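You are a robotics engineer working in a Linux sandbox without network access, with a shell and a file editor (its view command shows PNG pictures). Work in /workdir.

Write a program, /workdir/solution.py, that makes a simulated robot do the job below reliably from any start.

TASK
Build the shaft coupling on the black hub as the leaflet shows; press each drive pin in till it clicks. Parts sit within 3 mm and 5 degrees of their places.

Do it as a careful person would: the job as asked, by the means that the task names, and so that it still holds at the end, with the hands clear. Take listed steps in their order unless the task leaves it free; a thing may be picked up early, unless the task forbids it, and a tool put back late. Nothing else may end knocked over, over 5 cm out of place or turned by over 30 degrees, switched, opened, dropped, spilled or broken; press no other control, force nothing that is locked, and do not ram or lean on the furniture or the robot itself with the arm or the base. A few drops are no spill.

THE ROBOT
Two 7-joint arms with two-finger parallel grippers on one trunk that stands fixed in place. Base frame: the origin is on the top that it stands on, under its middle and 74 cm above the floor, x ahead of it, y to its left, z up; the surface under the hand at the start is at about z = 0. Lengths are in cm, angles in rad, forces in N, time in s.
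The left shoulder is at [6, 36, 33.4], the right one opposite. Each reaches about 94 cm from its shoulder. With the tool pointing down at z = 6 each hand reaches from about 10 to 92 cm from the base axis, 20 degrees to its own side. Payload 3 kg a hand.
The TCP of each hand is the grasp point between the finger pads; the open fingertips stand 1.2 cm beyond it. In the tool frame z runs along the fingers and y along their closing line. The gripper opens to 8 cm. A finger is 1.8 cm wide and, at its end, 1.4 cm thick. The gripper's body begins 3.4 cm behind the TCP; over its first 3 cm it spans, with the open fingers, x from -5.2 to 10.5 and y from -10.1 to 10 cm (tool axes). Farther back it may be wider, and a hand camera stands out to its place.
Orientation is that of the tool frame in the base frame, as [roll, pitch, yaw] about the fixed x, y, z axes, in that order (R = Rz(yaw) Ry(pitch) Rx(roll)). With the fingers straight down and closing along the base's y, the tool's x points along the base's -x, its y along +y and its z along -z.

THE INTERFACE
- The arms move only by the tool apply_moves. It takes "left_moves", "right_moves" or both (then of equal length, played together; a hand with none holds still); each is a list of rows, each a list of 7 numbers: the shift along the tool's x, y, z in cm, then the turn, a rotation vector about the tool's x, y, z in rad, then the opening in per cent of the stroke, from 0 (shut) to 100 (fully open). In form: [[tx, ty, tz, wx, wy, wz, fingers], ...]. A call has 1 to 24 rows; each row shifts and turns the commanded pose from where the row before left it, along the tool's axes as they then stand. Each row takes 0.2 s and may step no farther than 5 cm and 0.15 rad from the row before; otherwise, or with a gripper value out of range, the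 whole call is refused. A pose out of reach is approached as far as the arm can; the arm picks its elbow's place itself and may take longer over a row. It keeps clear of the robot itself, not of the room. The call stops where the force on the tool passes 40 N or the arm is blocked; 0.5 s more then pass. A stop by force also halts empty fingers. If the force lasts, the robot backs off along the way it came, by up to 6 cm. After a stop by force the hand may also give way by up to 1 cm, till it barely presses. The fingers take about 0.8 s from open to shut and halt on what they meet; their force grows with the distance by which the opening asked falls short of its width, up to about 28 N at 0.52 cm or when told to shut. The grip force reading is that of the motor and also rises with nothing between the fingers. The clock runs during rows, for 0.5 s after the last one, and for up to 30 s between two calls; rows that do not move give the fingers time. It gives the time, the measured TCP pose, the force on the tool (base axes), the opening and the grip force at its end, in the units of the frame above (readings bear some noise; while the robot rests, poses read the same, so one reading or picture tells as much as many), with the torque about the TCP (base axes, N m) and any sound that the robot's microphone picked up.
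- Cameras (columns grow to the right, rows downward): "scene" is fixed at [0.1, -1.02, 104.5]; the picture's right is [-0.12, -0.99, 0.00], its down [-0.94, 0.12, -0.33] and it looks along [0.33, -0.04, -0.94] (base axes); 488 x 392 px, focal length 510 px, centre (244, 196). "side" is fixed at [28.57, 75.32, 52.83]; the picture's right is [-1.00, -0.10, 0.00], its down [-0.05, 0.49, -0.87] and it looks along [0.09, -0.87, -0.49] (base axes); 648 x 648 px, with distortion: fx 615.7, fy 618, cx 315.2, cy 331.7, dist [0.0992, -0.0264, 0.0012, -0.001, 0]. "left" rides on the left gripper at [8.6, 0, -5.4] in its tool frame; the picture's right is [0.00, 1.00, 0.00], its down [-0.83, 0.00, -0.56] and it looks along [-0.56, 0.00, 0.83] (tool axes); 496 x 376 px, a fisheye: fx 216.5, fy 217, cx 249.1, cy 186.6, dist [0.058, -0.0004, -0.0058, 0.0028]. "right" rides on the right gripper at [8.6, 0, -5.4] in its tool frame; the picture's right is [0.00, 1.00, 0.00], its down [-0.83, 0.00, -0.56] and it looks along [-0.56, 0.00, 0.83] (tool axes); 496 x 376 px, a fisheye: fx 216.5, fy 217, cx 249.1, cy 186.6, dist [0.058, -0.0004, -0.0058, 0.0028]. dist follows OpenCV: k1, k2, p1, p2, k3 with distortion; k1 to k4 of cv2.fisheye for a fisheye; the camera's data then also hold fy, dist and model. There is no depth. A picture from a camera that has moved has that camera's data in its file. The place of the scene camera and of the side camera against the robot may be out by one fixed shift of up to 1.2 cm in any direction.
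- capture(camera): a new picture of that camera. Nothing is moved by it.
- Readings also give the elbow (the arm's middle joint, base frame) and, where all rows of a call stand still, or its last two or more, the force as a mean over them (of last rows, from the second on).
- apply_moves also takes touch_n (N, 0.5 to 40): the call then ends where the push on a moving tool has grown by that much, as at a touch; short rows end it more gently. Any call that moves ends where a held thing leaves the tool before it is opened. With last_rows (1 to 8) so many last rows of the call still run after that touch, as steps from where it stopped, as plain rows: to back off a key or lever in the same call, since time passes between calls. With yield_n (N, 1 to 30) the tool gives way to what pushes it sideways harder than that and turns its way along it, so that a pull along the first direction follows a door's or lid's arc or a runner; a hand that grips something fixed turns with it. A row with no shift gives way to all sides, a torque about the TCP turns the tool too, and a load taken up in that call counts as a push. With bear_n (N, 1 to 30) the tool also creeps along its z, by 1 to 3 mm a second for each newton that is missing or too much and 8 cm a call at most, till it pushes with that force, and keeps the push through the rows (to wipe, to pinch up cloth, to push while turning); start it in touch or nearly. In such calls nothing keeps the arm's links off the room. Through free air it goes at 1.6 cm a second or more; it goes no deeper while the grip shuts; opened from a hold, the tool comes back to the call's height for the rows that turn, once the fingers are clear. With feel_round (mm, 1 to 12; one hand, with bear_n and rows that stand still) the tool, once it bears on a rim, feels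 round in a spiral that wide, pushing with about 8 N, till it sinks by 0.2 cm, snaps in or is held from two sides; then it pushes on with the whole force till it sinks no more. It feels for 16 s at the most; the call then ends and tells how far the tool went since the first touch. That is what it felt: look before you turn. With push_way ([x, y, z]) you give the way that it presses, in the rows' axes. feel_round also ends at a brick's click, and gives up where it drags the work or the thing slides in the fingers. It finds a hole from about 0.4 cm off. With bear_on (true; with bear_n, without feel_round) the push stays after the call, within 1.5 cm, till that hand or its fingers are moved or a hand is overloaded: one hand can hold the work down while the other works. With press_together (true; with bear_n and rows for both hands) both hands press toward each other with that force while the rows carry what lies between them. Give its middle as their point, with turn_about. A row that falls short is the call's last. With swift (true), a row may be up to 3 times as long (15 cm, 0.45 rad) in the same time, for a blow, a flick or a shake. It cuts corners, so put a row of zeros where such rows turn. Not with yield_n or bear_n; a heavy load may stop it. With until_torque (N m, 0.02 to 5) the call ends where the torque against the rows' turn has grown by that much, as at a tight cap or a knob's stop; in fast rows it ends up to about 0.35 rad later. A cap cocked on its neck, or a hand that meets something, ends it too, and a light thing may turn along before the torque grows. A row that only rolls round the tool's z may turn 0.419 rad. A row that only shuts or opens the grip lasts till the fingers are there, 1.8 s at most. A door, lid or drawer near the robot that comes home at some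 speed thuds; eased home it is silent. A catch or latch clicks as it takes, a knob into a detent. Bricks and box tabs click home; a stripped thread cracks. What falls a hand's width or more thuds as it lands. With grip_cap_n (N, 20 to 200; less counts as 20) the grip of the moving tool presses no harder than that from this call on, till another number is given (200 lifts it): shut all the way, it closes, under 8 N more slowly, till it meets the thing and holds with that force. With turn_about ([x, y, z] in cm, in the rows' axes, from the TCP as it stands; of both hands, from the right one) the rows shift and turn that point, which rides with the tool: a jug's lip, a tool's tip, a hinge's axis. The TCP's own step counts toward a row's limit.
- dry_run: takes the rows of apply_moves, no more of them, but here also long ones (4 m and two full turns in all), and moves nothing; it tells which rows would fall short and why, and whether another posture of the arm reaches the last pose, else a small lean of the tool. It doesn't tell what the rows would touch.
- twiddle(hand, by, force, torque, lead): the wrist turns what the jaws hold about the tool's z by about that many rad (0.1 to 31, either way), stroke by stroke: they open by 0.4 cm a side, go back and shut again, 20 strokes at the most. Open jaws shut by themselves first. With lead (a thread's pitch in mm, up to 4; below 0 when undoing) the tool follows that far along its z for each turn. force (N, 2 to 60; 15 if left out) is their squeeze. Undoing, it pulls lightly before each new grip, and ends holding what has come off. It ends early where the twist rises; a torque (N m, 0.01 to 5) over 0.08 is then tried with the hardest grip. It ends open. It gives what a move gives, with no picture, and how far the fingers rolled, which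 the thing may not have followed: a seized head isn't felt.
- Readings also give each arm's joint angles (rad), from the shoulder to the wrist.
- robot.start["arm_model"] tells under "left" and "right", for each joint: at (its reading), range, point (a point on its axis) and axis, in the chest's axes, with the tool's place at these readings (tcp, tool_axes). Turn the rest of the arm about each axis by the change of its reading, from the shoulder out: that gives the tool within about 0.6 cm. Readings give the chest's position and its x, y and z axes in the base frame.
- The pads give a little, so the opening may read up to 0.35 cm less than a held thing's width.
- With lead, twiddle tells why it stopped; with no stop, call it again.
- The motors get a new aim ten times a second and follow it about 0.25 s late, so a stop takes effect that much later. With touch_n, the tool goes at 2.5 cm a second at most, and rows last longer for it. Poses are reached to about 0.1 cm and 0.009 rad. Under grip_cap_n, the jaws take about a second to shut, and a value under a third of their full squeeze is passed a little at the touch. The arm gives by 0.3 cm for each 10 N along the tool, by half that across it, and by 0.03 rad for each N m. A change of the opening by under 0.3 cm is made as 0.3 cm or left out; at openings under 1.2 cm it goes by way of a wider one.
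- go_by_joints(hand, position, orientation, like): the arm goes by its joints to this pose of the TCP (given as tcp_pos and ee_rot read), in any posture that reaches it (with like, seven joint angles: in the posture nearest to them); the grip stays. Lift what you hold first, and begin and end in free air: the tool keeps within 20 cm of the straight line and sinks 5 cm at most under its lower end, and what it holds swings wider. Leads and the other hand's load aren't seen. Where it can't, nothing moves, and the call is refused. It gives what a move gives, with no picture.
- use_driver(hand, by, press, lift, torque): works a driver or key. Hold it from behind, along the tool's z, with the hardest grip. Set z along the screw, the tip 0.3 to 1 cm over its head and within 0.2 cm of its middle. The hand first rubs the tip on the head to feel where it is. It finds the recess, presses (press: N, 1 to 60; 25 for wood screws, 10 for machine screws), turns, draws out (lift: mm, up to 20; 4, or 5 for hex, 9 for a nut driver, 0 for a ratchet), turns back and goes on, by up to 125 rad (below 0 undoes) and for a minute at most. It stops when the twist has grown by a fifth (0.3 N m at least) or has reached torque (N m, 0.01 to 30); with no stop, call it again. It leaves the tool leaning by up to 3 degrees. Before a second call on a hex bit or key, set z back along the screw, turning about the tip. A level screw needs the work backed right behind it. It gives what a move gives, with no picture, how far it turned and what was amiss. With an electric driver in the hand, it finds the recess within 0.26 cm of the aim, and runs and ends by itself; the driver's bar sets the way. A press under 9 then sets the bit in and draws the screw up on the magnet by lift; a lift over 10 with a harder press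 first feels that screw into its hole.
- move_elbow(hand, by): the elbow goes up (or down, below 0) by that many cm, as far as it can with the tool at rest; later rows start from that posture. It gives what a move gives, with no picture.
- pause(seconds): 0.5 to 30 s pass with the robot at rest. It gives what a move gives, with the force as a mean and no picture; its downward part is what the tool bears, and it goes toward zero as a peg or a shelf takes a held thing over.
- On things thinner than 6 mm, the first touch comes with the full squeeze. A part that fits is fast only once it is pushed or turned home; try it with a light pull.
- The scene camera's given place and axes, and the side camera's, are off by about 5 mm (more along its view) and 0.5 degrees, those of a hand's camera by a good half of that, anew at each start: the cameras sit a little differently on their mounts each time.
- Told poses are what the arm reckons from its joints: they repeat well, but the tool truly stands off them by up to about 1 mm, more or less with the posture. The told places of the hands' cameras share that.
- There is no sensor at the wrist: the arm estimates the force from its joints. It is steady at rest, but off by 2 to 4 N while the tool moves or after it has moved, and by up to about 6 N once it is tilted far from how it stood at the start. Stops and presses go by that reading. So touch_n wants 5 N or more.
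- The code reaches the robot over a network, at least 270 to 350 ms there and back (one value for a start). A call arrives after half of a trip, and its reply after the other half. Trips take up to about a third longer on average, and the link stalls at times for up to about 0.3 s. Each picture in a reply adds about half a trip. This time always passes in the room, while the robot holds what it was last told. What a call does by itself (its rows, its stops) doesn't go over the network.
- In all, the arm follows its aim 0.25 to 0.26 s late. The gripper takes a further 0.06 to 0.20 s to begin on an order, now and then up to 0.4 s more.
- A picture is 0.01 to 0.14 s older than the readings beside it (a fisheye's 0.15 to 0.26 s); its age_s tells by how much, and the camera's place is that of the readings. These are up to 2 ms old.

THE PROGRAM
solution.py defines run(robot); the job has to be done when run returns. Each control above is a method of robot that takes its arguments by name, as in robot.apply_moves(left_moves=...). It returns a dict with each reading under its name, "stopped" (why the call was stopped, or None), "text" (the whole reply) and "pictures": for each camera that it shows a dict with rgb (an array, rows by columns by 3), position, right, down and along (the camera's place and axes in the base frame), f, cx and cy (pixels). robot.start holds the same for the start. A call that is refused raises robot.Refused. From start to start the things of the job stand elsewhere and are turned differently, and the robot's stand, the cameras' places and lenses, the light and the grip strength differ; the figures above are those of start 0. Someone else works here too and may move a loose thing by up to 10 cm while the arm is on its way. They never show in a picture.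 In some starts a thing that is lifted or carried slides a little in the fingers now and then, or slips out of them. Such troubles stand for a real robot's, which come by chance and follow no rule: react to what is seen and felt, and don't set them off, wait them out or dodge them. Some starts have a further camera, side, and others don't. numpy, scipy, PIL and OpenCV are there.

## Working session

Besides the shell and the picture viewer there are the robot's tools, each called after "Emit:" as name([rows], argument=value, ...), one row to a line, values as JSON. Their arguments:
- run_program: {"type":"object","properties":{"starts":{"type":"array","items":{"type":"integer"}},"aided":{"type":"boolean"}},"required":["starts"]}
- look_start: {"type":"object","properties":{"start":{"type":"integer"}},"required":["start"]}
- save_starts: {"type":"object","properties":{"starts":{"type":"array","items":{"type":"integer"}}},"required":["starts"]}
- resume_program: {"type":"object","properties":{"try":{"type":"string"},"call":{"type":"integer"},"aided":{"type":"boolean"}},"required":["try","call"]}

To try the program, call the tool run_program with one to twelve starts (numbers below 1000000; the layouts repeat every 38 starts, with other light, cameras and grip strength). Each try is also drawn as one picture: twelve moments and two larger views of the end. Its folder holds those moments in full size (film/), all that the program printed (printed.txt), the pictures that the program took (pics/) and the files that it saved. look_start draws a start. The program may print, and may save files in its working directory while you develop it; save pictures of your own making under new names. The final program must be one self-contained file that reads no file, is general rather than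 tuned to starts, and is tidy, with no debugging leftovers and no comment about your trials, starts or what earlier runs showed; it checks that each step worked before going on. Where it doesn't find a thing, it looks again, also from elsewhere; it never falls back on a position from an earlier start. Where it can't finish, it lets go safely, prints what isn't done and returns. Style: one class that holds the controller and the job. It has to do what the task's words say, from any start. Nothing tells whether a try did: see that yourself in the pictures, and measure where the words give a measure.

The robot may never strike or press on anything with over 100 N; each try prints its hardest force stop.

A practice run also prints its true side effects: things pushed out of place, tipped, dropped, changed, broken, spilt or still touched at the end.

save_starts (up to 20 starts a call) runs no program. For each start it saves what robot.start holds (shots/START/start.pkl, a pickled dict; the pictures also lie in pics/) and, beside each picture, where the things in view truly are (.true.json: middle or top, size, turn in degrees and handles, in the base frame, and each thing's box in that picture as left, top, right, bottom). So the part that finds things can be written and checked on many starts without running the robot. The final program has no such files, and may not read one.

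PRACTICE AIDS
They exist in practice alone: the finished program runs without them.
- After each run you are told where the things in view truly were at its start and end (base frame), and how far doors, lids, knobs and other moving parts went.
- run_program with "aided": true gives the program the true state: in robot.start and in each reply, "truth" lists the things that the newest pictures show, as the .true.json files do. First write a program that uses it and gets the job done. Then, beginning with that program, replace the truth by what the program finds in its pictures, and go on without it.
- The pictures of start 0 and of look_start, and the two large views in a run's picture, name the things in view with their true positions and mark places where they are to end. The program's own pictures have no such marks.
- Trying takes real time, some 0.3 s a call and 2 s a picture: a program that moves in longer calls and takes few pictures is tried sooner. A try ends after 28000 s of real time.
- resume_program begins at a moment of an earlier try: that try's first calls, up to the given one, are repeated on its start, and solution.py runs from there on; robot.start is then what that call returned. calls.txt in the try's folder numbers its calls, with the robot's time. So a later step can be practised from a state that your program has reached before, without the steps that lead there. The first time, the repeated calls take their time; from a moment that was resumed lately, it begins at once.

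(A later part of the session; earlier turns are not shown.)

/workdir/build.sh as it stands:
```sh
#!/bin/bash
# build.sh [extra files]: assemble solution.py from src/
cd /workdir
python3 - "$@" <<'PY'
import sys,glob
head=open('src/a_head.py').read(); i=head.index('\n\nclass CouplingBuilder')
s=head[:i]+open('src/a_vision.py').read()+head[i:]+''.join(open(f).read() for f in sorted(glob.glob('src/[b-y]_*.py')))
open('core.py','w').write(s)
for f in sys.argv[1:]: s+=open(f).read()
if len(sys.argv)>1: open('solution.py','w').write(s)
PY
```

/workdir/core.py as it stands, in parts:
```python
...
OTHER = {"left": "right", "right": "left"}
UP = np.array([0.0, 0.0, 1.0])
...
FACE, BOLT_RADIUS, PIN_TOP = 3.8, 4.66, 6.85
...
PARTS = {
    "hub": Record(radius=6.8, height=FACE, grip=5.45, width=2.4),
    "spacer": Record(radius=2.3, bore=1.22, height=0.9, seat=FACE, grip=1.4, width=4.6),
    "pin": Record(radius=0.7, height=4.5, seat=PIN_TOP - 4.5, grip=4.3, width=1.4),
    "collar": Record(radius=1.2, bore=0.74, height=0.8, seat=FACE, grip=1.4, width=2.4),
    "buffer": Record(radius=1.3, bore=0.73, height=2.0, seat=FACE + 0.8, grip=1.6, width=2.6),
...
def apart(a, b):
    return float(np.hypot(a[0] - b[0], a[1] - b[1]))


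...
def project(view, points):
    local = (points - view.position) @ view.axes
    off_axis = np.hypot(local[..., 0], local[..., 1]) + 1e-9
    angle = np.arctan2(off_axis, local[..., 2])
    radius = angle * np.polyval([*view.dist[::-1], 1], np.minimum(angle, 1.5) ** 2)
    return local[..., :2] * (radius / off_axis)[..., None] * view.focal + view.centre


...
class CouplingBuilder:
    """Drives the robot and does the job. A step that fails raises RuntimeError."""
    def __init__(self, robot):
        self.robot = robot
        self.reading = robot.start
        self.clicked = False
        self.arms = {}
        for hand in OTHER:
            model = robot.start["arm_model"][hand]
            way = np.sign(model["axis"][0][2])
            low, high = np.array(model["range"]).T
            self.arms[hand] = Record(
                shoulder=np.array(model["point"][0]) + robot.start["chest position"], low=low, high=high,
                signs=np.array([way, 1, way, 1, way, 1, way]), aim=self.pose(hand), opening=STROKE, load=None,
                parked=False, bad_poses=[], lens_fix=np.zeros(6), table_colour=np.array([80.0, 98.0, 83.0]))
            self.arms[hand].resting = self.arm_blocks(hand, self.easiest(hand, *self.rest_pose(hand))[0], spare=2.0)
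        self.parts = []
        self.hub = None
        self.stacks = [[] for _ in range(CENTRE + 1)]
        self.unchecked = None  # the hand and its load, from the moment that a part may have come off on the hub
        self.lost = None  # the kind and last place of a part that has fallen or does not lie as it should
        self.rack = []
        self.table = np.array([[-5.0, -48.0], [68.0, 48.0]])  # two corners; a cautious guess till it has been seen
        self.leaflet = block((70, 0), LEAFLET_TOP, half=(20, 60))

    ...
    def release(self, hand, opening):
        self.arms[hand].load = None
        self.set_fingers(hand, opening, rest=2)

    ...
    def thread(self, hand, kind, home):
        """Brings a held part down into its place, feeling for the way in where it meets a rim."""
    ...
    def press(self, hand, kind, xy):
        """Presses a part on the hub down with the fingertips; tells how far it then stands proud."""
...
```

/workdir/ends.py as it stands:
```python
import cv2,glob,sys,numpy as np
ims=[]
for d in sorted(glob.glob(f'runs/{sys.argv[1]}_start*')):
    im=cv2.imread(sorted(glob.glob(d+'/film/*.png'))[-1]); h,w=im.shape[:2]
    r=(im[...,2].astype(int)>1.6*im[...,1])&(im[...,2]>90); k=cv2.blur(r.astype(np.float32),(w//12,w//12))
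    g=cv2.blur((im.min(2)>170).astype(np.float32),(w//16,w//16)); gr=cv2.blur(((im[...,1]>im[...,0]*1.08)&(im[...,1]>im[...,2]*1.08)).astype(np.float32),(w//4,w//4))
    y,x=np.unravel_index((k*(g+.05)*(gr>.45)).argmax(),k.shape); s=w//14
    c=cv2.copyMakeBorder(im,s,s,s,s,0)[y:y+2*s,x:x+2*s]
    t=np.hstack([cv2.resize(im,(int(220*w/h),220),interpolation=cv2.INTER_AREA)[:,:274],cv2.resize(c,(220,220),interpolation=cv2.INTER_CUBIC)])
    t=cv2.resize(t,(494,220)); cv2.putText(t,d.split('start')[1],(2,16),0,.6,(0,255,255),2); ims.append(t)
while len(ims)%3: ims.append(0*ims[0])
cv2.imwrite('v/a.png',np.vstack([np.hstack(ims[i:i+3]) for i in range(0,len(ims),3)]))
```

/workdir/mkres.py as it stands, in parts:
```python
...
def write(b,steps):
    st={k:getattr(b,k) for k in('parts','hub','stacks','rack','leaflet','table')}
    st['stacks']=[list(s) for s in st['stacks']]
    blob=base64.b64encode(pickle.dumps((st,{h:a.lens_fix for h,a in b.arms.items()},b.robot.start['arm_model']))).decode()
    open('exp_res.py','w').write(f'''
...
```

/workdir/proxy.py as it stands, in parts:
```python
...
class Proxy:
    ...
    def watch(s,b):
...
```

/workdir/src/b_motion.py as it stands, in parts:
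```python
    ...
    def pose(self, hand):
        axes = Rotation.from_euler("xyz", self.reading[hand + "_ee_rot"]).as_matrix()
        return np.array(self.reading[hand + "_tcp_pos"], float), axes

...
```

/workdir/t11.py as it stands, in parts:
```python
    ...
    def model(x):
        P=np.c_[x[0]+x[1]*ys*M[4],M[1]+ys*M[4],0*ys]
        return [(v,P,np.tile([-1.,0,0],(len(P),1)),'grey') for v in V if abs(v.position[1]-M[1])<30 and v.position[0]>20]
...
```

```bash
cd /workdir; head -5 runs/034_start165/calls.txt | cut -c1-300; wc -l runs/034_start165/calls.txt; python3 ends.py 034
```

```text
1 1.1 s apply_moves
2 2.8 s apply_moves
3 4.3 s go_by_joints
4 7.4 s go_by_joints
5 9.8 s go_by_joints
1199 runs/034_start165/calls.txt
```

View /workdir/v/a.png

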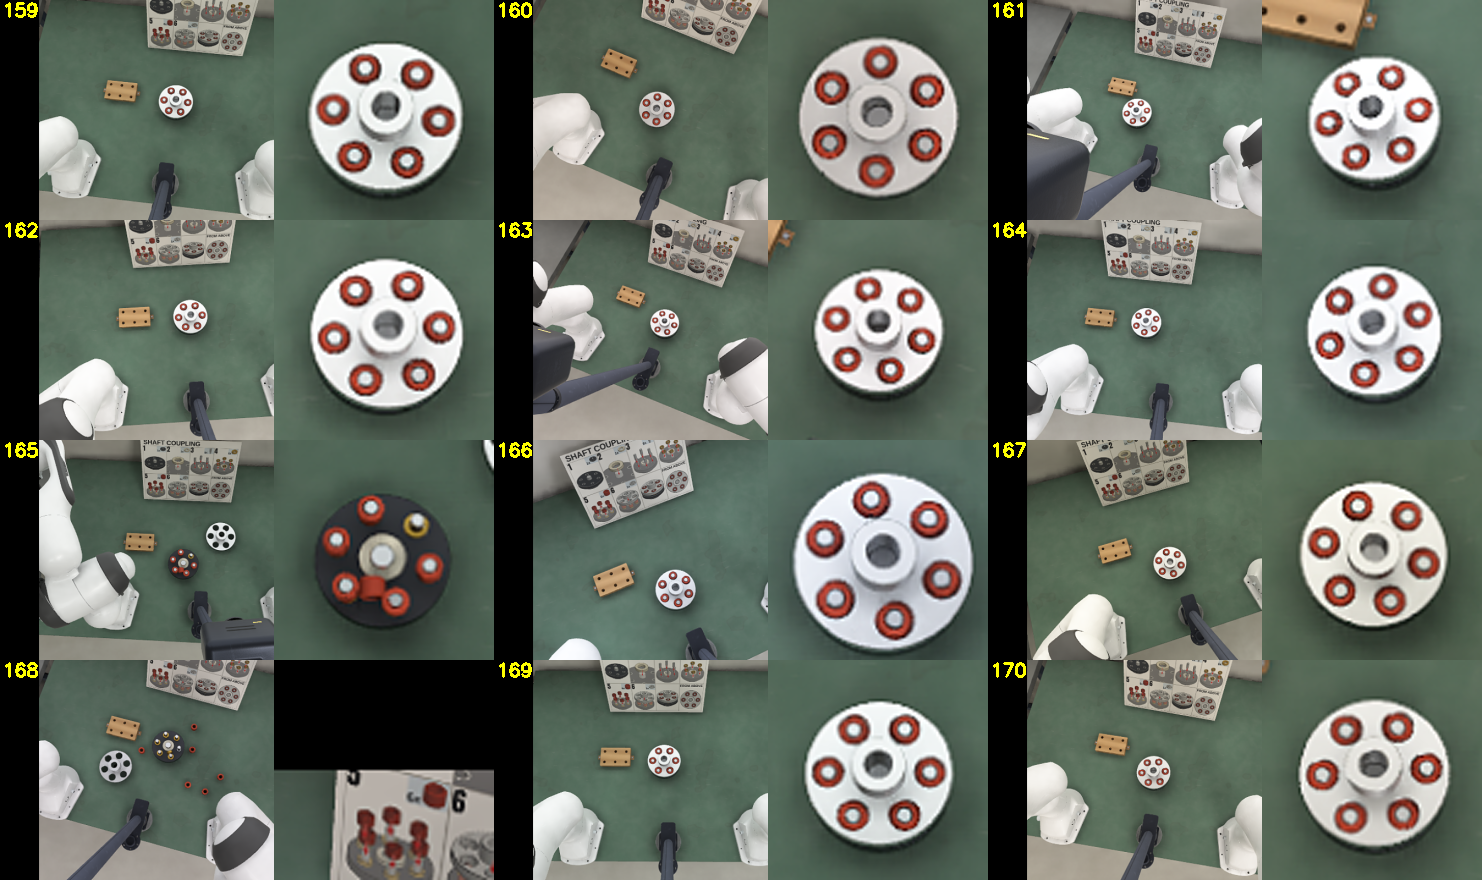

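```bash
cd /workdir; ls runs/034_start168/pics | head -8; ls runs/034_start168/pics | wc -l; cat runs/034_start168/pics/$(ls runs/034_start168/pics | grep json | sed -n 20p) | tr -d ' \n' | cut -c1-600; echo; python3 - <<'EOF'
import itertools
for s in (165,168):
    L=[l.split() for l in open(f'/workdir/runs/034_start{s}/calls.txt')]
    code={'apply_moves':'m','go_by_joints':'j','capture':'C','pause':'p'}
    t=''.join(code.get(l[3],'?') for l in L)
    print(s)
    for i in range(0,len(t),100): print(i+1, L[i][1], t[i:i+100])
EOF
```

```text
000_left.json
000_left.png
000_right.json
000_right.png
000_scene.json
000_scene.png
000_side.json
000_side.png
720
{"position":[29.02,-1.8,19.44],"right":[0.3447,0.9388,0.0023],"down":[0.7764,-0.2865,0.5614],"along":[0.5277,-0.1917,-0.8275],"f":216.5,"cx":249.1,"cy":186.6,"fy":217.0,"dist":[0.058,-0.0004,-0.0058,0.0028],"model":"fisheye","age_s":0.189}

165
1 1.1 mmjjjCjjCjCjCjjCjCjjCjCjCjCjCjCjjCjCjCjCjCjmmmmmmmmjjCjCjCjCjjCjCjCjCjCmjCmmmmjCjmmmmmmmmmmjjCmjCmmm
101 242.6 mjjmmmmjjjjCjmmmmmmjjCmjCmmmmjjmmmmjjjCjmmmmmjjCmjCmmmmjjjmmmmjjjCjmmmmmmjjCmjCmjCjCmjCmmmmjjmmmmjjj
201 501.1 CjmmmmmjjCmjCmmmmjjjCjmmmmjCmjCmmmmjjmmmmjjCjmmmmmmjjCmjjCmmmmmjjCjmmmmjCmjCmmmmjjmmmmjjjjCjmmmmmmjC
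301 726.5 mjjCmmmmjCjmmmmmmmmmjjCmjCmmmmjCjmmmmmmmmmjCmjCmmmmjCjmmmmmmmmmjjCmjCmmmmjCjmmmmjCjCmjCmmmmjCjmmmmmm
401 929.9 mmmjjjCmjjmmmmjCjmmmmjCjCmjCmmmmjCjmmmmmmmmmjjCmjCmmmmjCjmmmmjCjCmjCmmmmjCjmmmmmmmmmjCmjCmmmmmjCjmmm
501 1151.7 mmmmmmmjjCmjCmmmmmjCjmmmmmmmmmmjjCmjCmmmmmjCjmmmmmmmmmmjjjjmCmjCmmmmmjCjmmmmjjjCmjCmmmmmjCjmmmmmmmmm
601 1352.8 mmmmmmmjjCjmmmmjCjmmmmjjCmjCmmmmmjCjmmmmmmmmmmjjCmjCmmmmmjCjmmmmjjjCmjCmmmmmjCjmmmmmmmmmmjjCmjCmmmmm
701 1572.0 jCjmmmmmmmmmmjjCjCjCjCjjCjCjCjCjCjjCjCjjCjCjCjCjjCjCjCjjCjCjjCjCjCjjjCjCjCjCjCjCjjCjCjmmmmmmmjjCjCjC
801 1776.6 jCjjCjCjmmmmmmmjjCjCjCjCjjCjCjmmmmmmjjCjCjCjCjjCjCjmmmmmmjjCjCjCjCjjCjCjmmmmmmjjCjCjCjCjjCjCjmmmmmmj
901 2024.2 jCjCjCjCjjCjCjmmmmmmjjCjCjCjCjjCjCjjmmmmmmjCjCjCjCjjCjCjjmmmmmmjCjCjCjCjjCjCjmmmmmmjjCjCjCjCjjCjCjjm
1001 2259.0 mmmmmjCjCjCjCjjCjCjmmmmmmjjCjCjCjCjjCjCjmmmmmmmjjCjCjCjCjjCjCjmmmmmmjjCjCjCjCjjCjCjjmmmmmmmjCjCjCjCj
1101 2485.4 jCjCjjmmmmmmjCjCjCjCjjCjCjmmmmmmjjCjCjCjCjjCjCjmmmmmmmjjCjCjCjCjjCjCjmmmmmmmjjCjCjCjCjjCjCjmmmmmmmj
168
1 1.9 mmjjCjjCjCjCjjCjCjjCjCjCjCjCjCjjCjCjCjCjCmjCmmmmjCjmmmmmmmmmjjCmjCmjjCjjCmjjCmmmmjjmmmmjjjCjmmmmmmjj
101 241.7 CmjCmmmmjjmmmmjjjCjmmmmmjjCmjCmmmmjjmmmmjjCjmmmmmjjCmjCmmmmjjmmmmjjjCjmmmmmjjCmjCmmmmjjmmmmjjjCjmmmm
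201 493.7 mmjjjCmjCmmmmjjmmmmjjjCjmmmmmjjCmjCmmmmjCjmmmmmmmmmjjCmjCmmmmjCjmmmmmmmmmjjjCmjCmmmmjCjmmmmmmmmmjCmj
301 696.9 CmmmmjCjmmmmmmmmmjjCmjCmmmmjCjmmmmmmmmmmmmmpppmmjCjmmmmmmmmpppmmjCjmmmmjjCmjCmmmmjjCjmmmmmmmmmmmjjCj
401 925.9 CjCjCjjCjCjCjCjjCjCjCjjCjCjCjjCjCjCjCjjCjCjjCjCjCjCjjCjCjCjjCjjCjCjCjCmjCmmmmjjjCjmmmmjjCjCjCjCjjCjC
501 1126.2 jCjCjjCjCjCjjCjCjCjjCjCjCjCjjCjCjjCjCjCjCjjCjCjCjjCjjCjCjCjjjCmjCmmmmjjCjjmmmmjCjCjCjCjjCjCjCjCjjCjC
601 1333.3 jCjjCjjCjCjCjjCjCjCjjCjCjCjCjjCjCjjCjCjCjCjjCjCjCjjCjjCjCjCjjCmjjCmmmmjCjjmmmmjCjCjCjCjjCjCjCjCjjCjj
701 1553.6 CjCjCjjCjCjCjjCjCjCjjCjCjCjCjjCjCjjCjCjCjCjjCjCjCjjCjjCjCjCjjCmjjCmmmmjCjjmmmmjCjCjCjCjjCjCjCjCjjCjC
801 1757.1 jCjjCjjCjCjCjjCjCjCjjCjCjCjCjjCjCjjCjCjCjCjjCjCjCjjCjjCjCjCjjCmjjCmmmmjjCjjmmmmjCjCjCjCjjCjCjCjCjjCj
901 1962.5 CjjCjCjjCjCjCjjCjCjCjjCjCjCjCjjCjCjjCjCjCjCjjCjCjCjjCjCjjCjCjjCmjjCmmmmjCjjmmmmjCjCjCjCjjCjCjCjCjjCj
1001 2161.0 CjCjjCjjCjCjCjjCjCjCjjCjCjCjCjjCjCjjCjCjCjCjjCjCjCjjCjjCjCjCjjCmjjCmmmmjCjjmmmmjCjCjCjCjjCjCjCjCjjCj
1101 2378.8 jCjCjCjjCjCjCjjCjCjCjjCjCjCjCjjCjCjjCjCjCjCjjCjCjCjjCjjCjCjCjjCmjjCmmmmjjCjjmmmmj
```

```bash
cd /workdir; cat > hubpics.py <<'EOF'
import sys,glob,json,cv2,numpy as np
import core as c
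def load(d,k):
    f=glob.glob(f'{d}/pics/{k:03d}_*.json')[0]; j=json.load(open(f)); im=cv2.imread(f[:-5]+'.png')
    v=c.Record(position=np.array(j['position']),axes=np.array([j['right'],j['down'],j['along']]).T,dist=np.array(j['dist']),focal=np.array([j['f'],j['fy']]),centre=np.array([j['cx'],j['cy']]))
    return v,im,f
if __name__=='__main__':
    d='runs/'+sys.argv[1]; hub=np.array([float(sys.argv[2]),float(sys.argv[3]),4.5]); ims=[]
    calls=[int(l.split()[0]) for l in open(d+'/calls.txt') if 'capture' in l]
    lo,hi=int(sys.argv[4]),int(sys.argv[5])
    for k,n in enumerate(calls,1):
        if not lo<=n<=hi: continue
        v,im,f=load(d,k); p=c.project(v,hub); r=np.linalg.norm(v.position-hub)
        if r>32 or not(20<p[0]<476 and 20<p[1]<356): continue
        s=int(216*8.5/r); b=cv2.copyMakeBorder(im,s,s,s,s,0)[int(p[1]):int(p[1])+2*s,int(p[0]):int(p[0])+2*s]
        t=cv2.resize(b,(300,300),interpolation=cv2.INTER_CUBIC); cv2.putText(t,f'{n} p{k} {f.split("_")[-1][0]}',(2,16),0,.6,(0,255,255),2); ims.append(t)
    ims=ims[:15]
    while len(ims)%5: ims.append(0*ims[0])
    cv2.imwrite('v/'+(sys.argv[6] if len(sys.argv)>6 else 'a')+'.png',np.vstack([np.hstack(ims[i:i+5]) for i in range(0,len(ims),5)]))
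EOF
python3 hubpics.py 034_start168 31.8 -3 295 430 a; python3 hubpics.py 034_start165 20.2 7.7 560 800 b
```

```text
Traceback (most recent call last):
  File "/workdir/hubpics.py", line 13, in <module>
    v,im,f=load(d,k); p=c.project(v,hub); r=np.linalg.norm(v.position-hub)
           ~~~~^^^^^
  File "/workdir/hubpics.py", line 4, in load
    f=glob.glob(f'{d}/pics/{k:03d}_*.json')[0]; j=json.load(open(f)); im=cv2.imread(f[:-5]+'.png')
      ~~~~~~~~~~~~~~~~~~~~~~~~~~~~~~~~~~~~~^^^
IndexError: list index out of range
Traceback (most recent call last):
  File "/workdir/hubpics.py", line 13, in <module>
    v,im,f=load(d,k); p=c.project(v,hub); r=np.linalg.norm(v.position-hub)
           ~~~~^^^^^
  File "/workdir/hubpics.py", line 4, in load
    f=glob.glob(f'{d}/pics/{k:03d}_*.json')[0]; j=json.load(open(f)); im=cv2.imread(f[:-5]+'.png')
      ~~~~~~~~~~~~~~~~~~~~~~~~~~~~~~~~~~~~~^^^
IndexError: list index out of range
```

View /workdir/v/a.png

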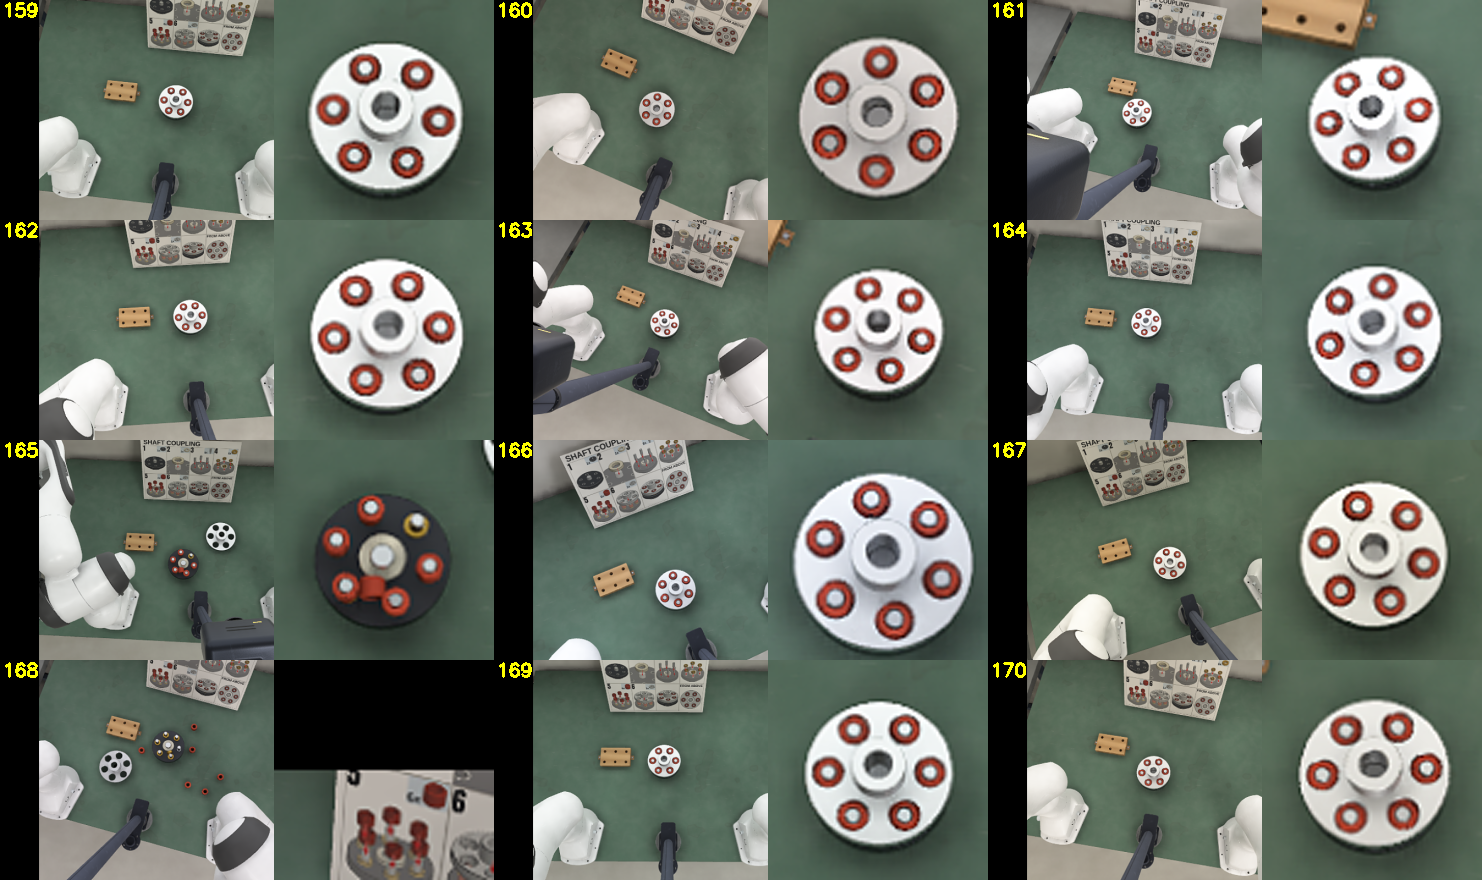

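View /workdir/v/b.png

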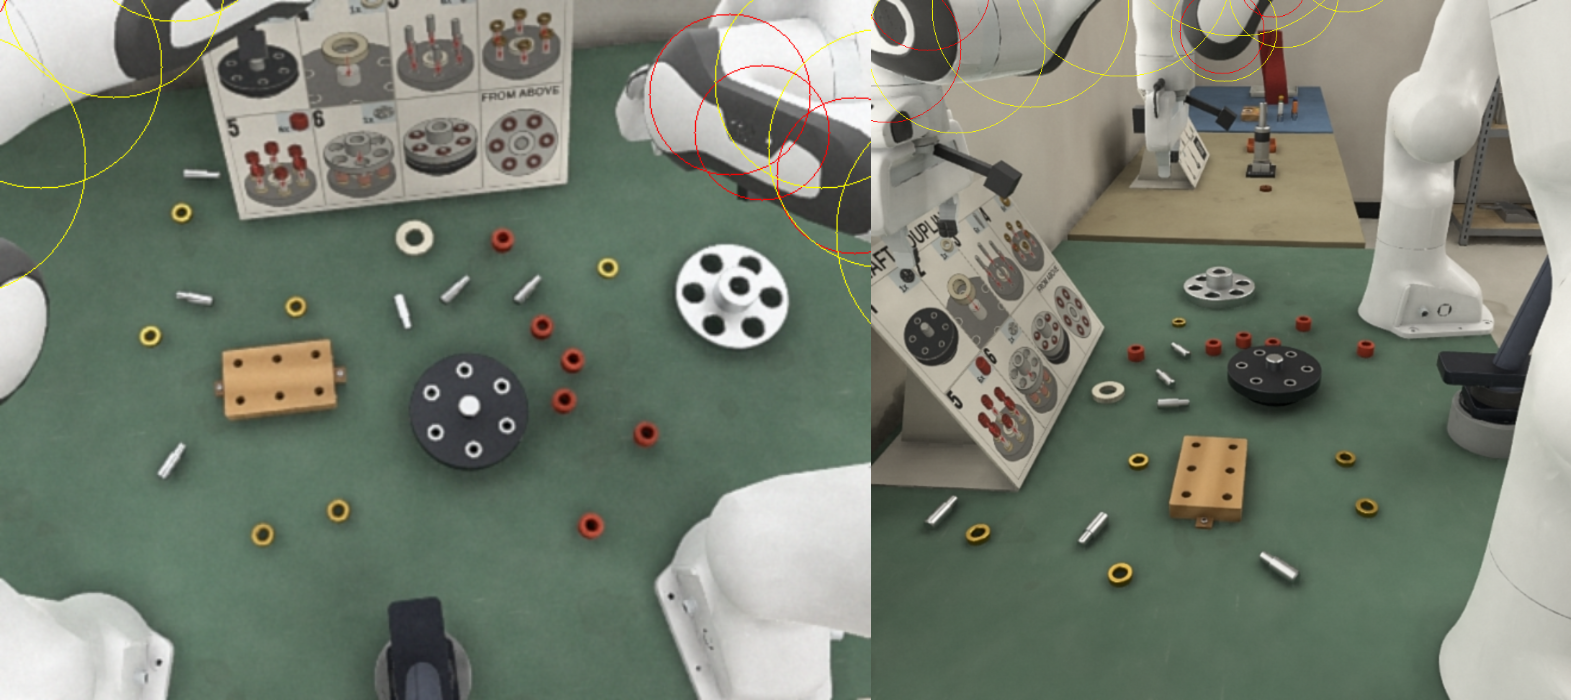

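```bash
cd /workdir; ls runs/034_start168/pics | sed -n '9,16p;700,720p' | tr '\n' ' '; grep -c capture runs/034_start168/calls.txt
```

```text
006_right.json 006_right.png 010_right.json 010_right.png 013_right.json 013_right.png 015_right.json 015_right.png 976_right.png 978_right.json 978_right.png 981_right.json 981_right.png 983_right.json 983_right.png 985_right.json 985_right.png 988_right.json 988_right.png 990_right.json 990_right.png 992_right.json 992_right.png 994_right.json 994_right.png 997_left.json 997_left.png 999_left.json 999_left.png 356
```

```bash
cd /workdir; sed -i 's/v,im,f=load(d,k); p=/v,im,f=load(d,n+off); p=/; s/    lo,hi=int/    off=1 if not glob.glob(f"{d}\/pics\/{calls[0]:03d}_*") else 0\n    lo,hi=int/; s/{n} p{k} /{n} /' hubpics.py; grep capture runs/034_start168/calls.txt | head -3; python3 hubpics.py 034_start168 31.8 -3 295 430 a; python3 hubpics.py 034_start165 20.2 7.7 560 800 b
```

```text
5 9.8 s capture
8 15.6 s capture
10 18.1 s captureTraceback (most recent call last):
  File "/workdir/hubpics.py", line 14, in <module>
    v,im,f=load(d,n+off); p=c.project(v,hub); r=np.linalg.norm(v.position-hub)
           ~~~~^^^^^^^^^
  File "/workdir/hubpics.py", line 4, in load
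    f=glob.glob(f'{d}/pics/{k:03d}_*.json')[0]; j=json.load(open(f)); im=cv2.imread(f[:-5]+'.png')
      ~~~~~~~~~~~~~~~~~~~~~~~~~~~~~~~~~~~~~^^^
IndexError: list index out of range
Traceback (most recent call last):
  File "/workdir/hubpics.py", line 14, in <module>
    v,im,f=load(d,n+off); p=c.project(v,hub); r=np.linalg.norm(v.position-hub)
           ~~~~^^^^^^^^^
  File "/workdir/hubpics.py", line 4, in load
    f=glob.glob(f'{d}/pics/{k:03d}_*.json')[0]; j=json.load(open(f)); im=cv2.imread(f[:-5]+'.png')
      ~~~~~~~~~~~~~~~~~~~~~~~~~~~~~~~~~~~~~^^^
IndexError: list index out of range
```

```bash
cd /workdir; cat > hubpics.py <<'EOF'
import sys,glob,json,cv2,os,numpy as np
import core as c
def pics(d):
    calls=[int(l.split()[0]) for l in open(d+'/calls.txt') if 'capture' in l]
    fs=sorted((f for f in glob.glob(d+'/pics/*.json') if not os.path.basename(f).startswith('000_') and 'true' not in f),key=lambda f:int(os.path.basename(f).split('_')[0]))
    return dict(zip(calls[::-1],fs[::-1]))
def load(f):
    j=json.load(open(f)); im=cv2.imread(f[:-5]+'.png')
    v=c.Record(position=np.array(j['position']),axes=np.array([j['right'],j['down'],j['along']]).T,dist=np.array(j['dist']),focal=np.array([j['f'],j['fy']]),centre=np.array([j['cx'],j['cy']]))
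    return v,im,j
if __name__=='__main__':
    d='runs/'+sys.argv[1]; hub=np.array([float(sys.argv[2]),float(sys.argv[3]),4.5]); ims=[]
    lo,hi=int(sys.argv[4]),int(sys.argv[5])
    for n,f in sorted(pics(d).items()):
        if not lo<=n<=hi: continue
        v,im,_=load(f); p=c.project(v,hub); r=np.linalg.norm(v.position-hub)
        if r>float(os.environ.get('R',32)) or not(20<p[0]<476 and 20<p[1]<356): continue
        s=int(216*8.5/r); b=cv2.copyMakeBorder(im,s,s,s,s,0)[int(p[1]):int(p[1])+2*s,int(p[0]):int(p[0])+2*s]
        t=cv2.resize(b,(300,300),interpolation=cv2.INTER_CUBIC); cv2.putText(t,f'{n} {f.split("_")[-1][0]}',(2,16),0,.6,(0,255,255),2); ims.append(t)
    ims=ims[:15]
    while len(ims)%5: ims.append(0*ims[0])
    cv2.imwrite('v/'+(sys.argv[6] if len(sys.argv)>6 else 'a')+'.png',np.vstack([np.hstack(ims[i:i+5]) for i in range(0,len(ims),5)]))
EOF
python3 hubpics.py 034_start168 31.8 -3 295 430 a && python3 hubpics.py 034_start165 20.2 7.7 560 800 b && echo ok
```

```text
ok
```

View /workdir/v/a.png

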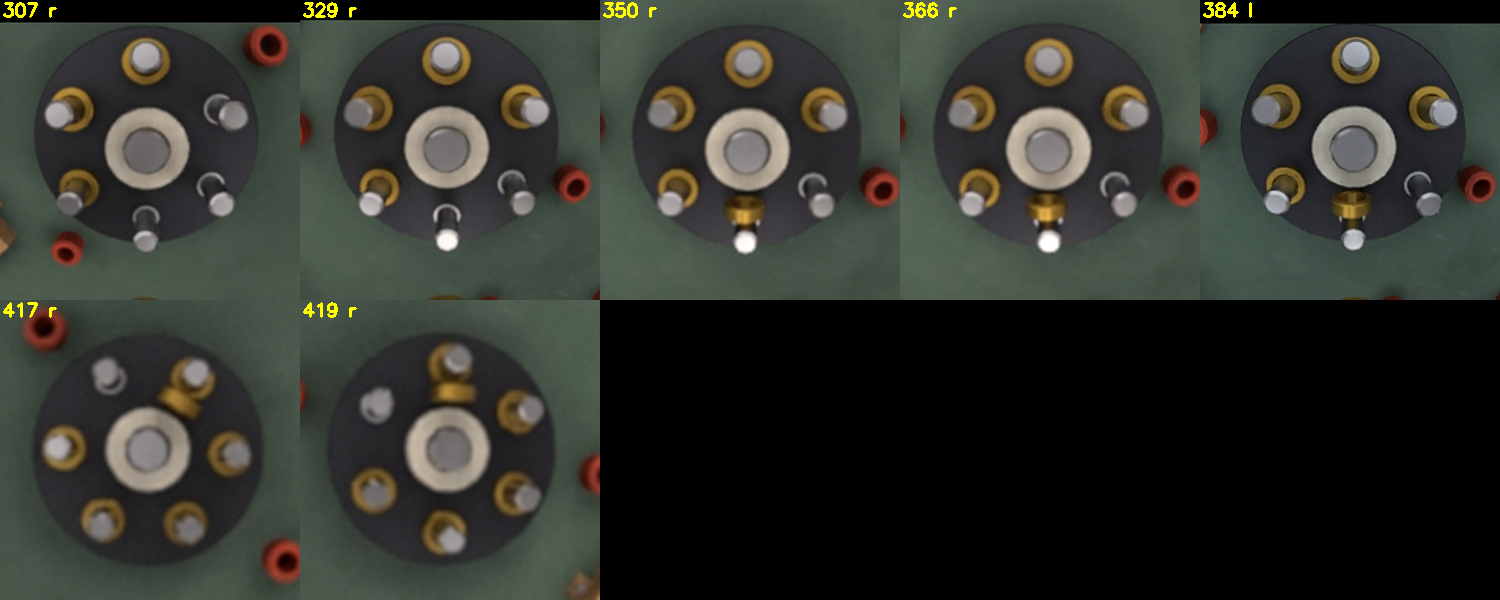

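View /workdir/v/b.png

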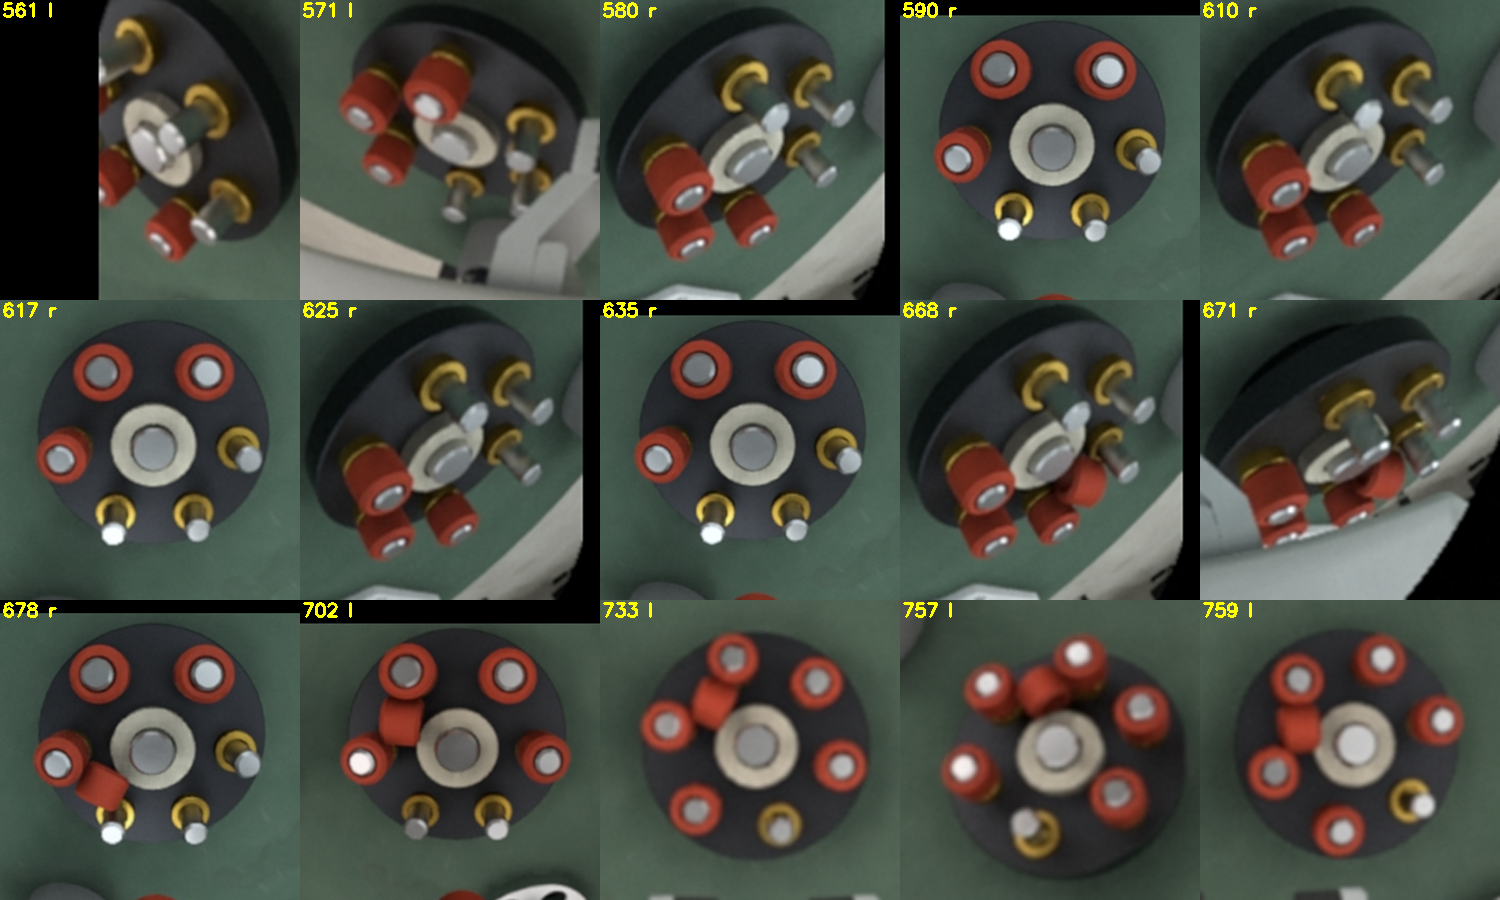

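```bash
cd /workdir; cat > held.py <<'EOF'
import sys,cv2,numpy as np,core as c
from hubpics import *
rows=[]
for d,ns in (('034_start168',[245,267,287,307,329,384]),('034_start165',[494,519,545,590,635,678])):
    P=pics('runs/'+d); ims=[]
    for n in ns:
        n=min(P,key=lambda k:abs(k-n)); v,im,_=load(P[n])
        t=cv2.resize(im[215:340,187:312],(250,250),interpolation=cv2.INTER_CUBIC); cv2.putText(t,f'{n} {P[n].split("_")[-1][0]}',(2,16),0,.6,(0,255,255),2); ims.append(t)
    rows.append(np.hstack(ims))
cv2.imwrite('v/a.png',np.vstack(rows))
EOF
python3 held.py; cat slides.py | head -50; grep -n "Trouble\|go home\|way in" runs/033_*/printed.txt | cut -c1-120
```

```text
import re,sys,glob,numpy as np
for f in sorted(glob.glob(f'runs/{sys.argv[1]}_start*/out.txt')):
    seq=[]; 
    for t in open(f):
        m=re.search(r'<(.*?) \[(.*?)\] (\d+)>',t)
        if m and 'thread' not in t and 'lower' not in t and 'hand_over' not in t: seq.append((int(t.split()[0]),m.group(1),np.array(m.group(2).split(),float),int(m.group(3)),t.split()[2][-30:]))
        elif 'close_on' in t or 'release' in t:
            for a,b in zip(seq,seq[1:]):
                if np.linalg.norm(a[2]-b[2])>.2 or (abs(a[3]-b[3])>4 and 'put_down' not in b[4] and 'follow' not in b[4]): print(f[5:16],a,b)
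            seq=[]
runs/033_start147/printed.txt:1:Trouble: the right hand has not got hold of the spacer
runs/033_start147/printed.txt:2:Trouble: the collar slipped out of the right hand
runs/033_start149/printed.txt:1:Trouble: the pin slipped out of the left hand
runs/033_start149/printed.txt:2:Trouble: the pin does not go home
runs/033_start152/printed.txt:1:Trouble: the pin slipped out of the left hand
runs/033_start152/printed.txt:2:Trouble: the pin slipped out of the right hand
runs/033_start152/printed.txt:3:Trouble: the pin slipped out of the left hand
runs/033_start152/printed.txt:4:Trouble: the collar slipped out of the right hand
runs/033_start154/printed.txt:1:Trouble: the pin slipped out of the left hand
runs/033_start154/printed.txt:2:Trouble: the buffer slipped out of the left hand
runs/033_start157/printed.txt:1:Trouble: the pin does not go home
runs/033_start158/printed.txt:1:Trouble: the pin slipped out of the right hand
```

View /workdir/v/a.png

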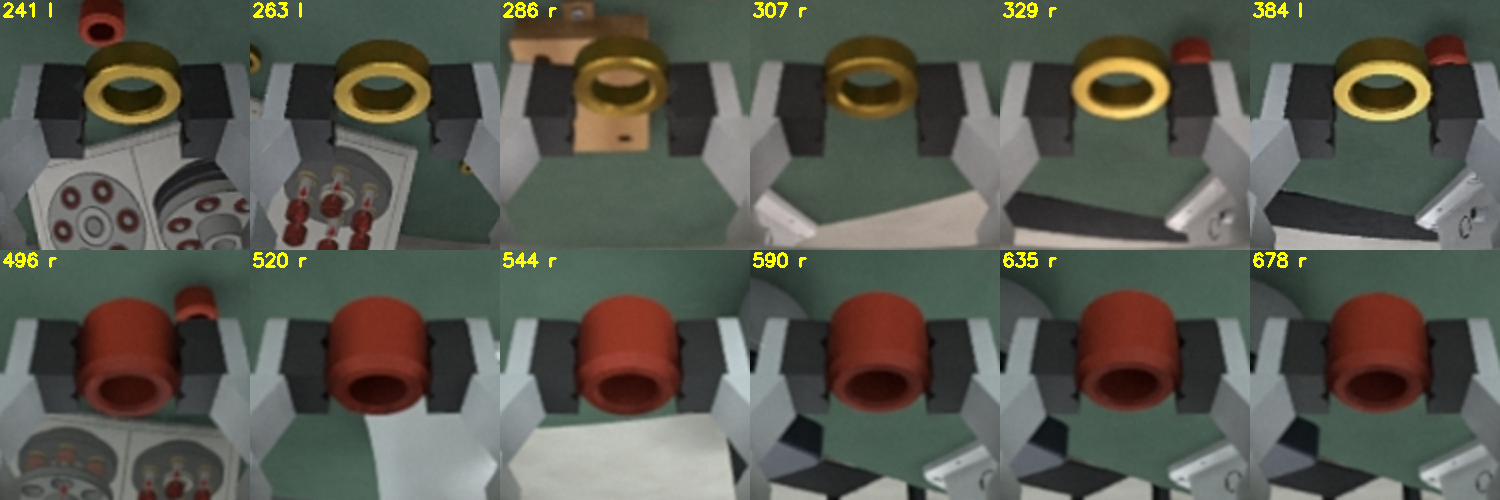

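```bash
cd /workdir; cat > exp_diag.py <<'EOF'

def run(robot):
    robot=Proxy(robot); robot.start=dict(robot.start); robot.start.setdefault('arm_model',MODEL)
    b=CouplingBuilder(robot); robot.watch(b)
    hand=min(OTHER,key=lambda h:b.pose(h)[0][2]); arm=b.arms[hand]
    def tell(tag):
        r=robot.capture(camera=hand); p,R=b.pose(hand); T=r['truth']
        ring=min((t for t in T if 'collar' in t['name'] or 'buffer' in t['name']),key=lambda t:np.linalg.norm(np.array(t['centre'])-p))
        pin=min((t for t in T if 'pin' in t['name']),key=lambda t:apart(t['centre'],p),default=None)
        hub=[t for t in T if 'driving' in t['name']]
        print(tag,'tcp',p,'F',b.reading[hand+'_contact_force'],'w',b.reading[hand+'_width'],ring['name'],ring['centre'],ring['tilt'],'inhand',(R.T@(ring['centre']-p)).round(2),
              'pin',pin and (pin['centre'],pin['tilt'],(R.T@(np.array(pin['centre'])-ring['centre'])).round(2)),'hub',hub and hub[0]['centre'],b.reading['stopped'])
        return ring
    ring=tell('start'); print(ring); kind=ring['name'].split()[-1]; shape=PARTS[kind]
    arm.opening=0 if kind=='collar' else shape.width-0.5
    home=b.pose(hand)[0]-(PIN_TOP+1.5-shape.seat)*UP
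    old=b.move
    def move(*a,**k):
        r=old(*a,**k); tell(str({x:k[x] for x in k if x!='axes'})); return r
    b.move=move
    try: b.thread(hand,kind,home)
    except Exception as e: print(e)
    b.release(hand,shape.width+0.6)
    print(b.press(hand,kind,home[:2]))
EOF
python3 - <<'EOF'
import pickle
m=pickle.load(open('/workdir/shots/0/start.pkl','rb'))['arm_model']
open('/workdir/model.py','w').write('\nMODEL='+repr(m)+'\n')
EOF
head -c 200 model.py; ./build.sh proxy.py model.py exp_diag.py; python3 -c "import solution"; sed -n 328,334p runs/034_start168/calls.txt;  sed -n 634,640p runs/034_start165/calls.txt
```

```text
MODEL={'left': {'at': [0.43982, 0.37141, -0.01379, 1.70693, 0.00559, 1.0636, 0.42481], 'range': [[-2.86234, 2.86234], [-1.72788, 1.72788], [-2.86234, 2.86234], [0.10472, 3.03687], [-2.86234, 2.86234]328 756.7 s go_by_joints
329 757.1 s capture
330 758.8 s go_by_joints
331 760.3 s apply_moves
332 763.0 s apply_moves
333 780.5 s apply_moves
334 795.0 s apply_moves
634 1412.1 s go_by_joints
635 1412.5 s capture
636 1414.7 s go_by_joints
637 1416.1 s apply_moves
638 1418.6 s apply_moves
639 1425.2 s apply_moves
640 1442.4 s apply_moves
```

Emit:
resume_program(try="034_start168", call=330, aided=true)

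```text
start 168: the program ran to its end; ended at 783 s after 19 calls; force stops 1, the hardest at 40 N; side effects: none; picture: runs/035_start168/film.png
truly, at the start (base frame, cm): driving hub middle [32.0, -3.0, 2.7], turned -90.0 degrees; brass collar middle [54.4, 26.4, 0.4], turned -165.0 degrees; rubber buffer middle [33.5, -13.1, 1.0], turned 70.0 degrees; brass collar middle [42.6, 11.4, 0.4], turned 130.0 degrees; rubber buffer middle [18.5, -15.0, 1.0], turned -165.0 degrees; brass collar middle [57.1, 20.3, 0.4], turned -106.0 degrees; rubber buffer middle [43.6, -11.3, 1.0], turned -81.0 degrees; brass collar middle [47.8, 3.6, 0.4], turned -3.0 degrees; rubber buffer middle [25.3, -27.3, 1.0], turned 106.0 degrees; brass collar middle [60.4, 28.9, 0.4], turned -15.0 degrees; rubber buffer middle [27.6, 7.6, 1.0], turned 62.0 degrees; brass collar middle [52.3, -2.1, 0.4], turned 142.0 degrees; rubber buffer middle [17.6, -22.5, 1.0], turned 102.0 degrees; nylon spacer middle [51.0, 10.2, 0.5], turned -175.0 degrees; driven hub middle [41.2, -30.4, 2.3], turned -61.0 degrees; drive pin middle [26.9, 18.2, 0.7], turned 116.0 degrees
truly, at the end (base frame, cm): driving hub middle [31.9, -3.0, 2.7], turned -90.0 degrees; brass collar middle [27.8, -5.4, 4.2], turned 60.0 degrees; rubber buffer middle [33.5, -13.1, 1.0], turned 70.0 degrees; brass collar middle [36.0, -0.7, 4.2], turned 129.0 degrees; rubber buffer middle [18.5, -15.0, 1.0], turned -165.0 degrees; brass collar middle [27.9, -0.7, 4.2], turned 73.0 degrees; rubber buffer middle [43.6, -11.3, 1.0], turned -81.0 degrees; brass collar middle [35.9, -5.4, 4.2], turned 115.0 degrees; rubber buffer middle [25.3, -27.3, 1.0], turned 106.0 degrees; brass collar middle [60.4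, 28.9, 0.4], turned -15.0 degrees; rubber buffer middle [27.6, 7.6, 1.0], turned 62.0 degrees; brass collar middle [32.0, 1.7, 4.2], turned -130.0 degrees; rubber buffer middle [17.6, -22.5, 1.0], turned 102.0 degrees; nylon spacer middle [31.9, -3.1, 4.3], turned -56.0 degrees; driven hub middle [41.2, -30.4, 2.3], turned -61.0 degrees; drive pin middle [32.0, 1.7, 4.7], turned 111.0 degrees
], 'size': [2.4, 2.4, 0.8], 'yaw': 59.0, 'tilt': 0, 'foot_top_z': [8.3, 9.1]}
{'step': 0.5, 'touch_n': 10.0} tcp [27.75 -5.13  8.81] F [-0.3, -1.1, 1.7] w 2.29 brass collar [27.9, -5.1, 7.7] 0 inhand [0.15 0.05 1.11] pin ([32.0, 1.7, 4.7], 2, array([ 6.86, -3.99,  3.01])) hub [31.9, -3.0, 2.7] None
{'step': 0.1, 'touch_n': 6.0} tcp [27.76 -5.09  8.29] F [-0.1, -2.9, 3.6] w 2.29 brass collar [27.9, -5.1, 7.2] 0 inhand [0.12 0.08 1.09] pin ([32.0, 1.7, 4.7], 2, array([ 6.87, -3.98,  2.51])) hub [31.9, -3.0, 2.7] stopped in row 10 (right hand): the force on the tool changed by as much as was asked; the commanded pose now lies on the row's line, as far along as the tool got
{'rest': 4, 'bear_n': 12.0, 'feel_round': 4.0} tcp [27.68 -5.37  5.22] F [0.1, -1.6, 3.8] w 2.29 brass collar [27.8, -5.4, 4.2] 0 inhand [0.08 0.09 1.02] pin ([32.0, 1.7, 4.7], 2, array([ 7.1 , -4.21, -0.39])) hub [31.9, -3.0, 2.7] stopped in row 5 (right hand): it sank and bears again, or is held from two sides; the commanded pose is now the measured one
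{'rest': 2} tcp [27.68 -5.38  5.22] F [0.1, -1.2, 1.6] w 3.0 brass collar [27.8, -5.4, 4.2] 0 inhand [0.08 0.07 1.02] pin ([32.0, 1.7, 4.7], 2, array([ 7.1 , -4.21, -0.4 ])) hub [31.9, -3.0, 2.7] None
{'step': 2.5, 'may_fall_short': True} tcp [27.54 -5.48 10.49] F [-0.3, -1.6, 0.2] w 3.0 brass collar [27.8, -5.4, 4.2] 0 inhand [0.17 0.06 6.29] pin ([32.0, 1.7, 4.7], 2, array([ 7.1 , -4.21, -0.38])) hub [31.9, -3.0, 2.7] None
{} tcp [27.56 -5.46 10.48] F [-0.2, -1.6, 0.3] w 1.89 brass collar [27.8, -5.4, 4.2] 0 inhand [0.15 0.06 6.28] pin ([32.0, 1.7, 4.7], 2, array([ 7.1 , -4.21, -0.4 ])) hub [31.9, -3.0, 2.7] None
{'step': 0.5, 'touch_n': 10.0} tcp [27.7  -5.17  6.55] F [0.9, -1.4, 1.0] w 1.89 brass collar [27.8, -5.4, 4.2] 0 inhand [-0.06  0.25  2.35] pin ([32.0, 1.7, 4.7], 2, array([ 7.1 , -4.21, -0.4 ])) hub [31.9, -3.0, 2.7] None
{'step': 0.15, 'touch_n': 14.0} tcp [27.72 -5.17  5.8 ] F [1.4, -1.4, 3.1] w 1.89 brass collar [27.8, -5.4, 4.2] 0 inhand [-0.06  0.24  1.6 ] pin ([32.0, 1.7, 4.7], 2, array([ 7.1 , -4.21, -0.4 ])) hub [31.9, -3.0, 2.7] stopped in row 10 (right hand): the force on the tool changed by as much as was asked; the commanded pose now lies on the row's line, as far along as the tool got
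{'step': 2.5, 'may_fall_short': True} tcp [27.59 -5.24 10.49] F [-0.2, -1.3, 0.4] w 1.89 brass collar [27.8, -5.4, 4.2] 0 inhand [0.01 0.25 6.29] pin ([32.0, 1.7, 4.7], 2, array([ 7.1 , -4.21, -0.38])) hub [31.9, -3.0, 2.7] None
0.0
```

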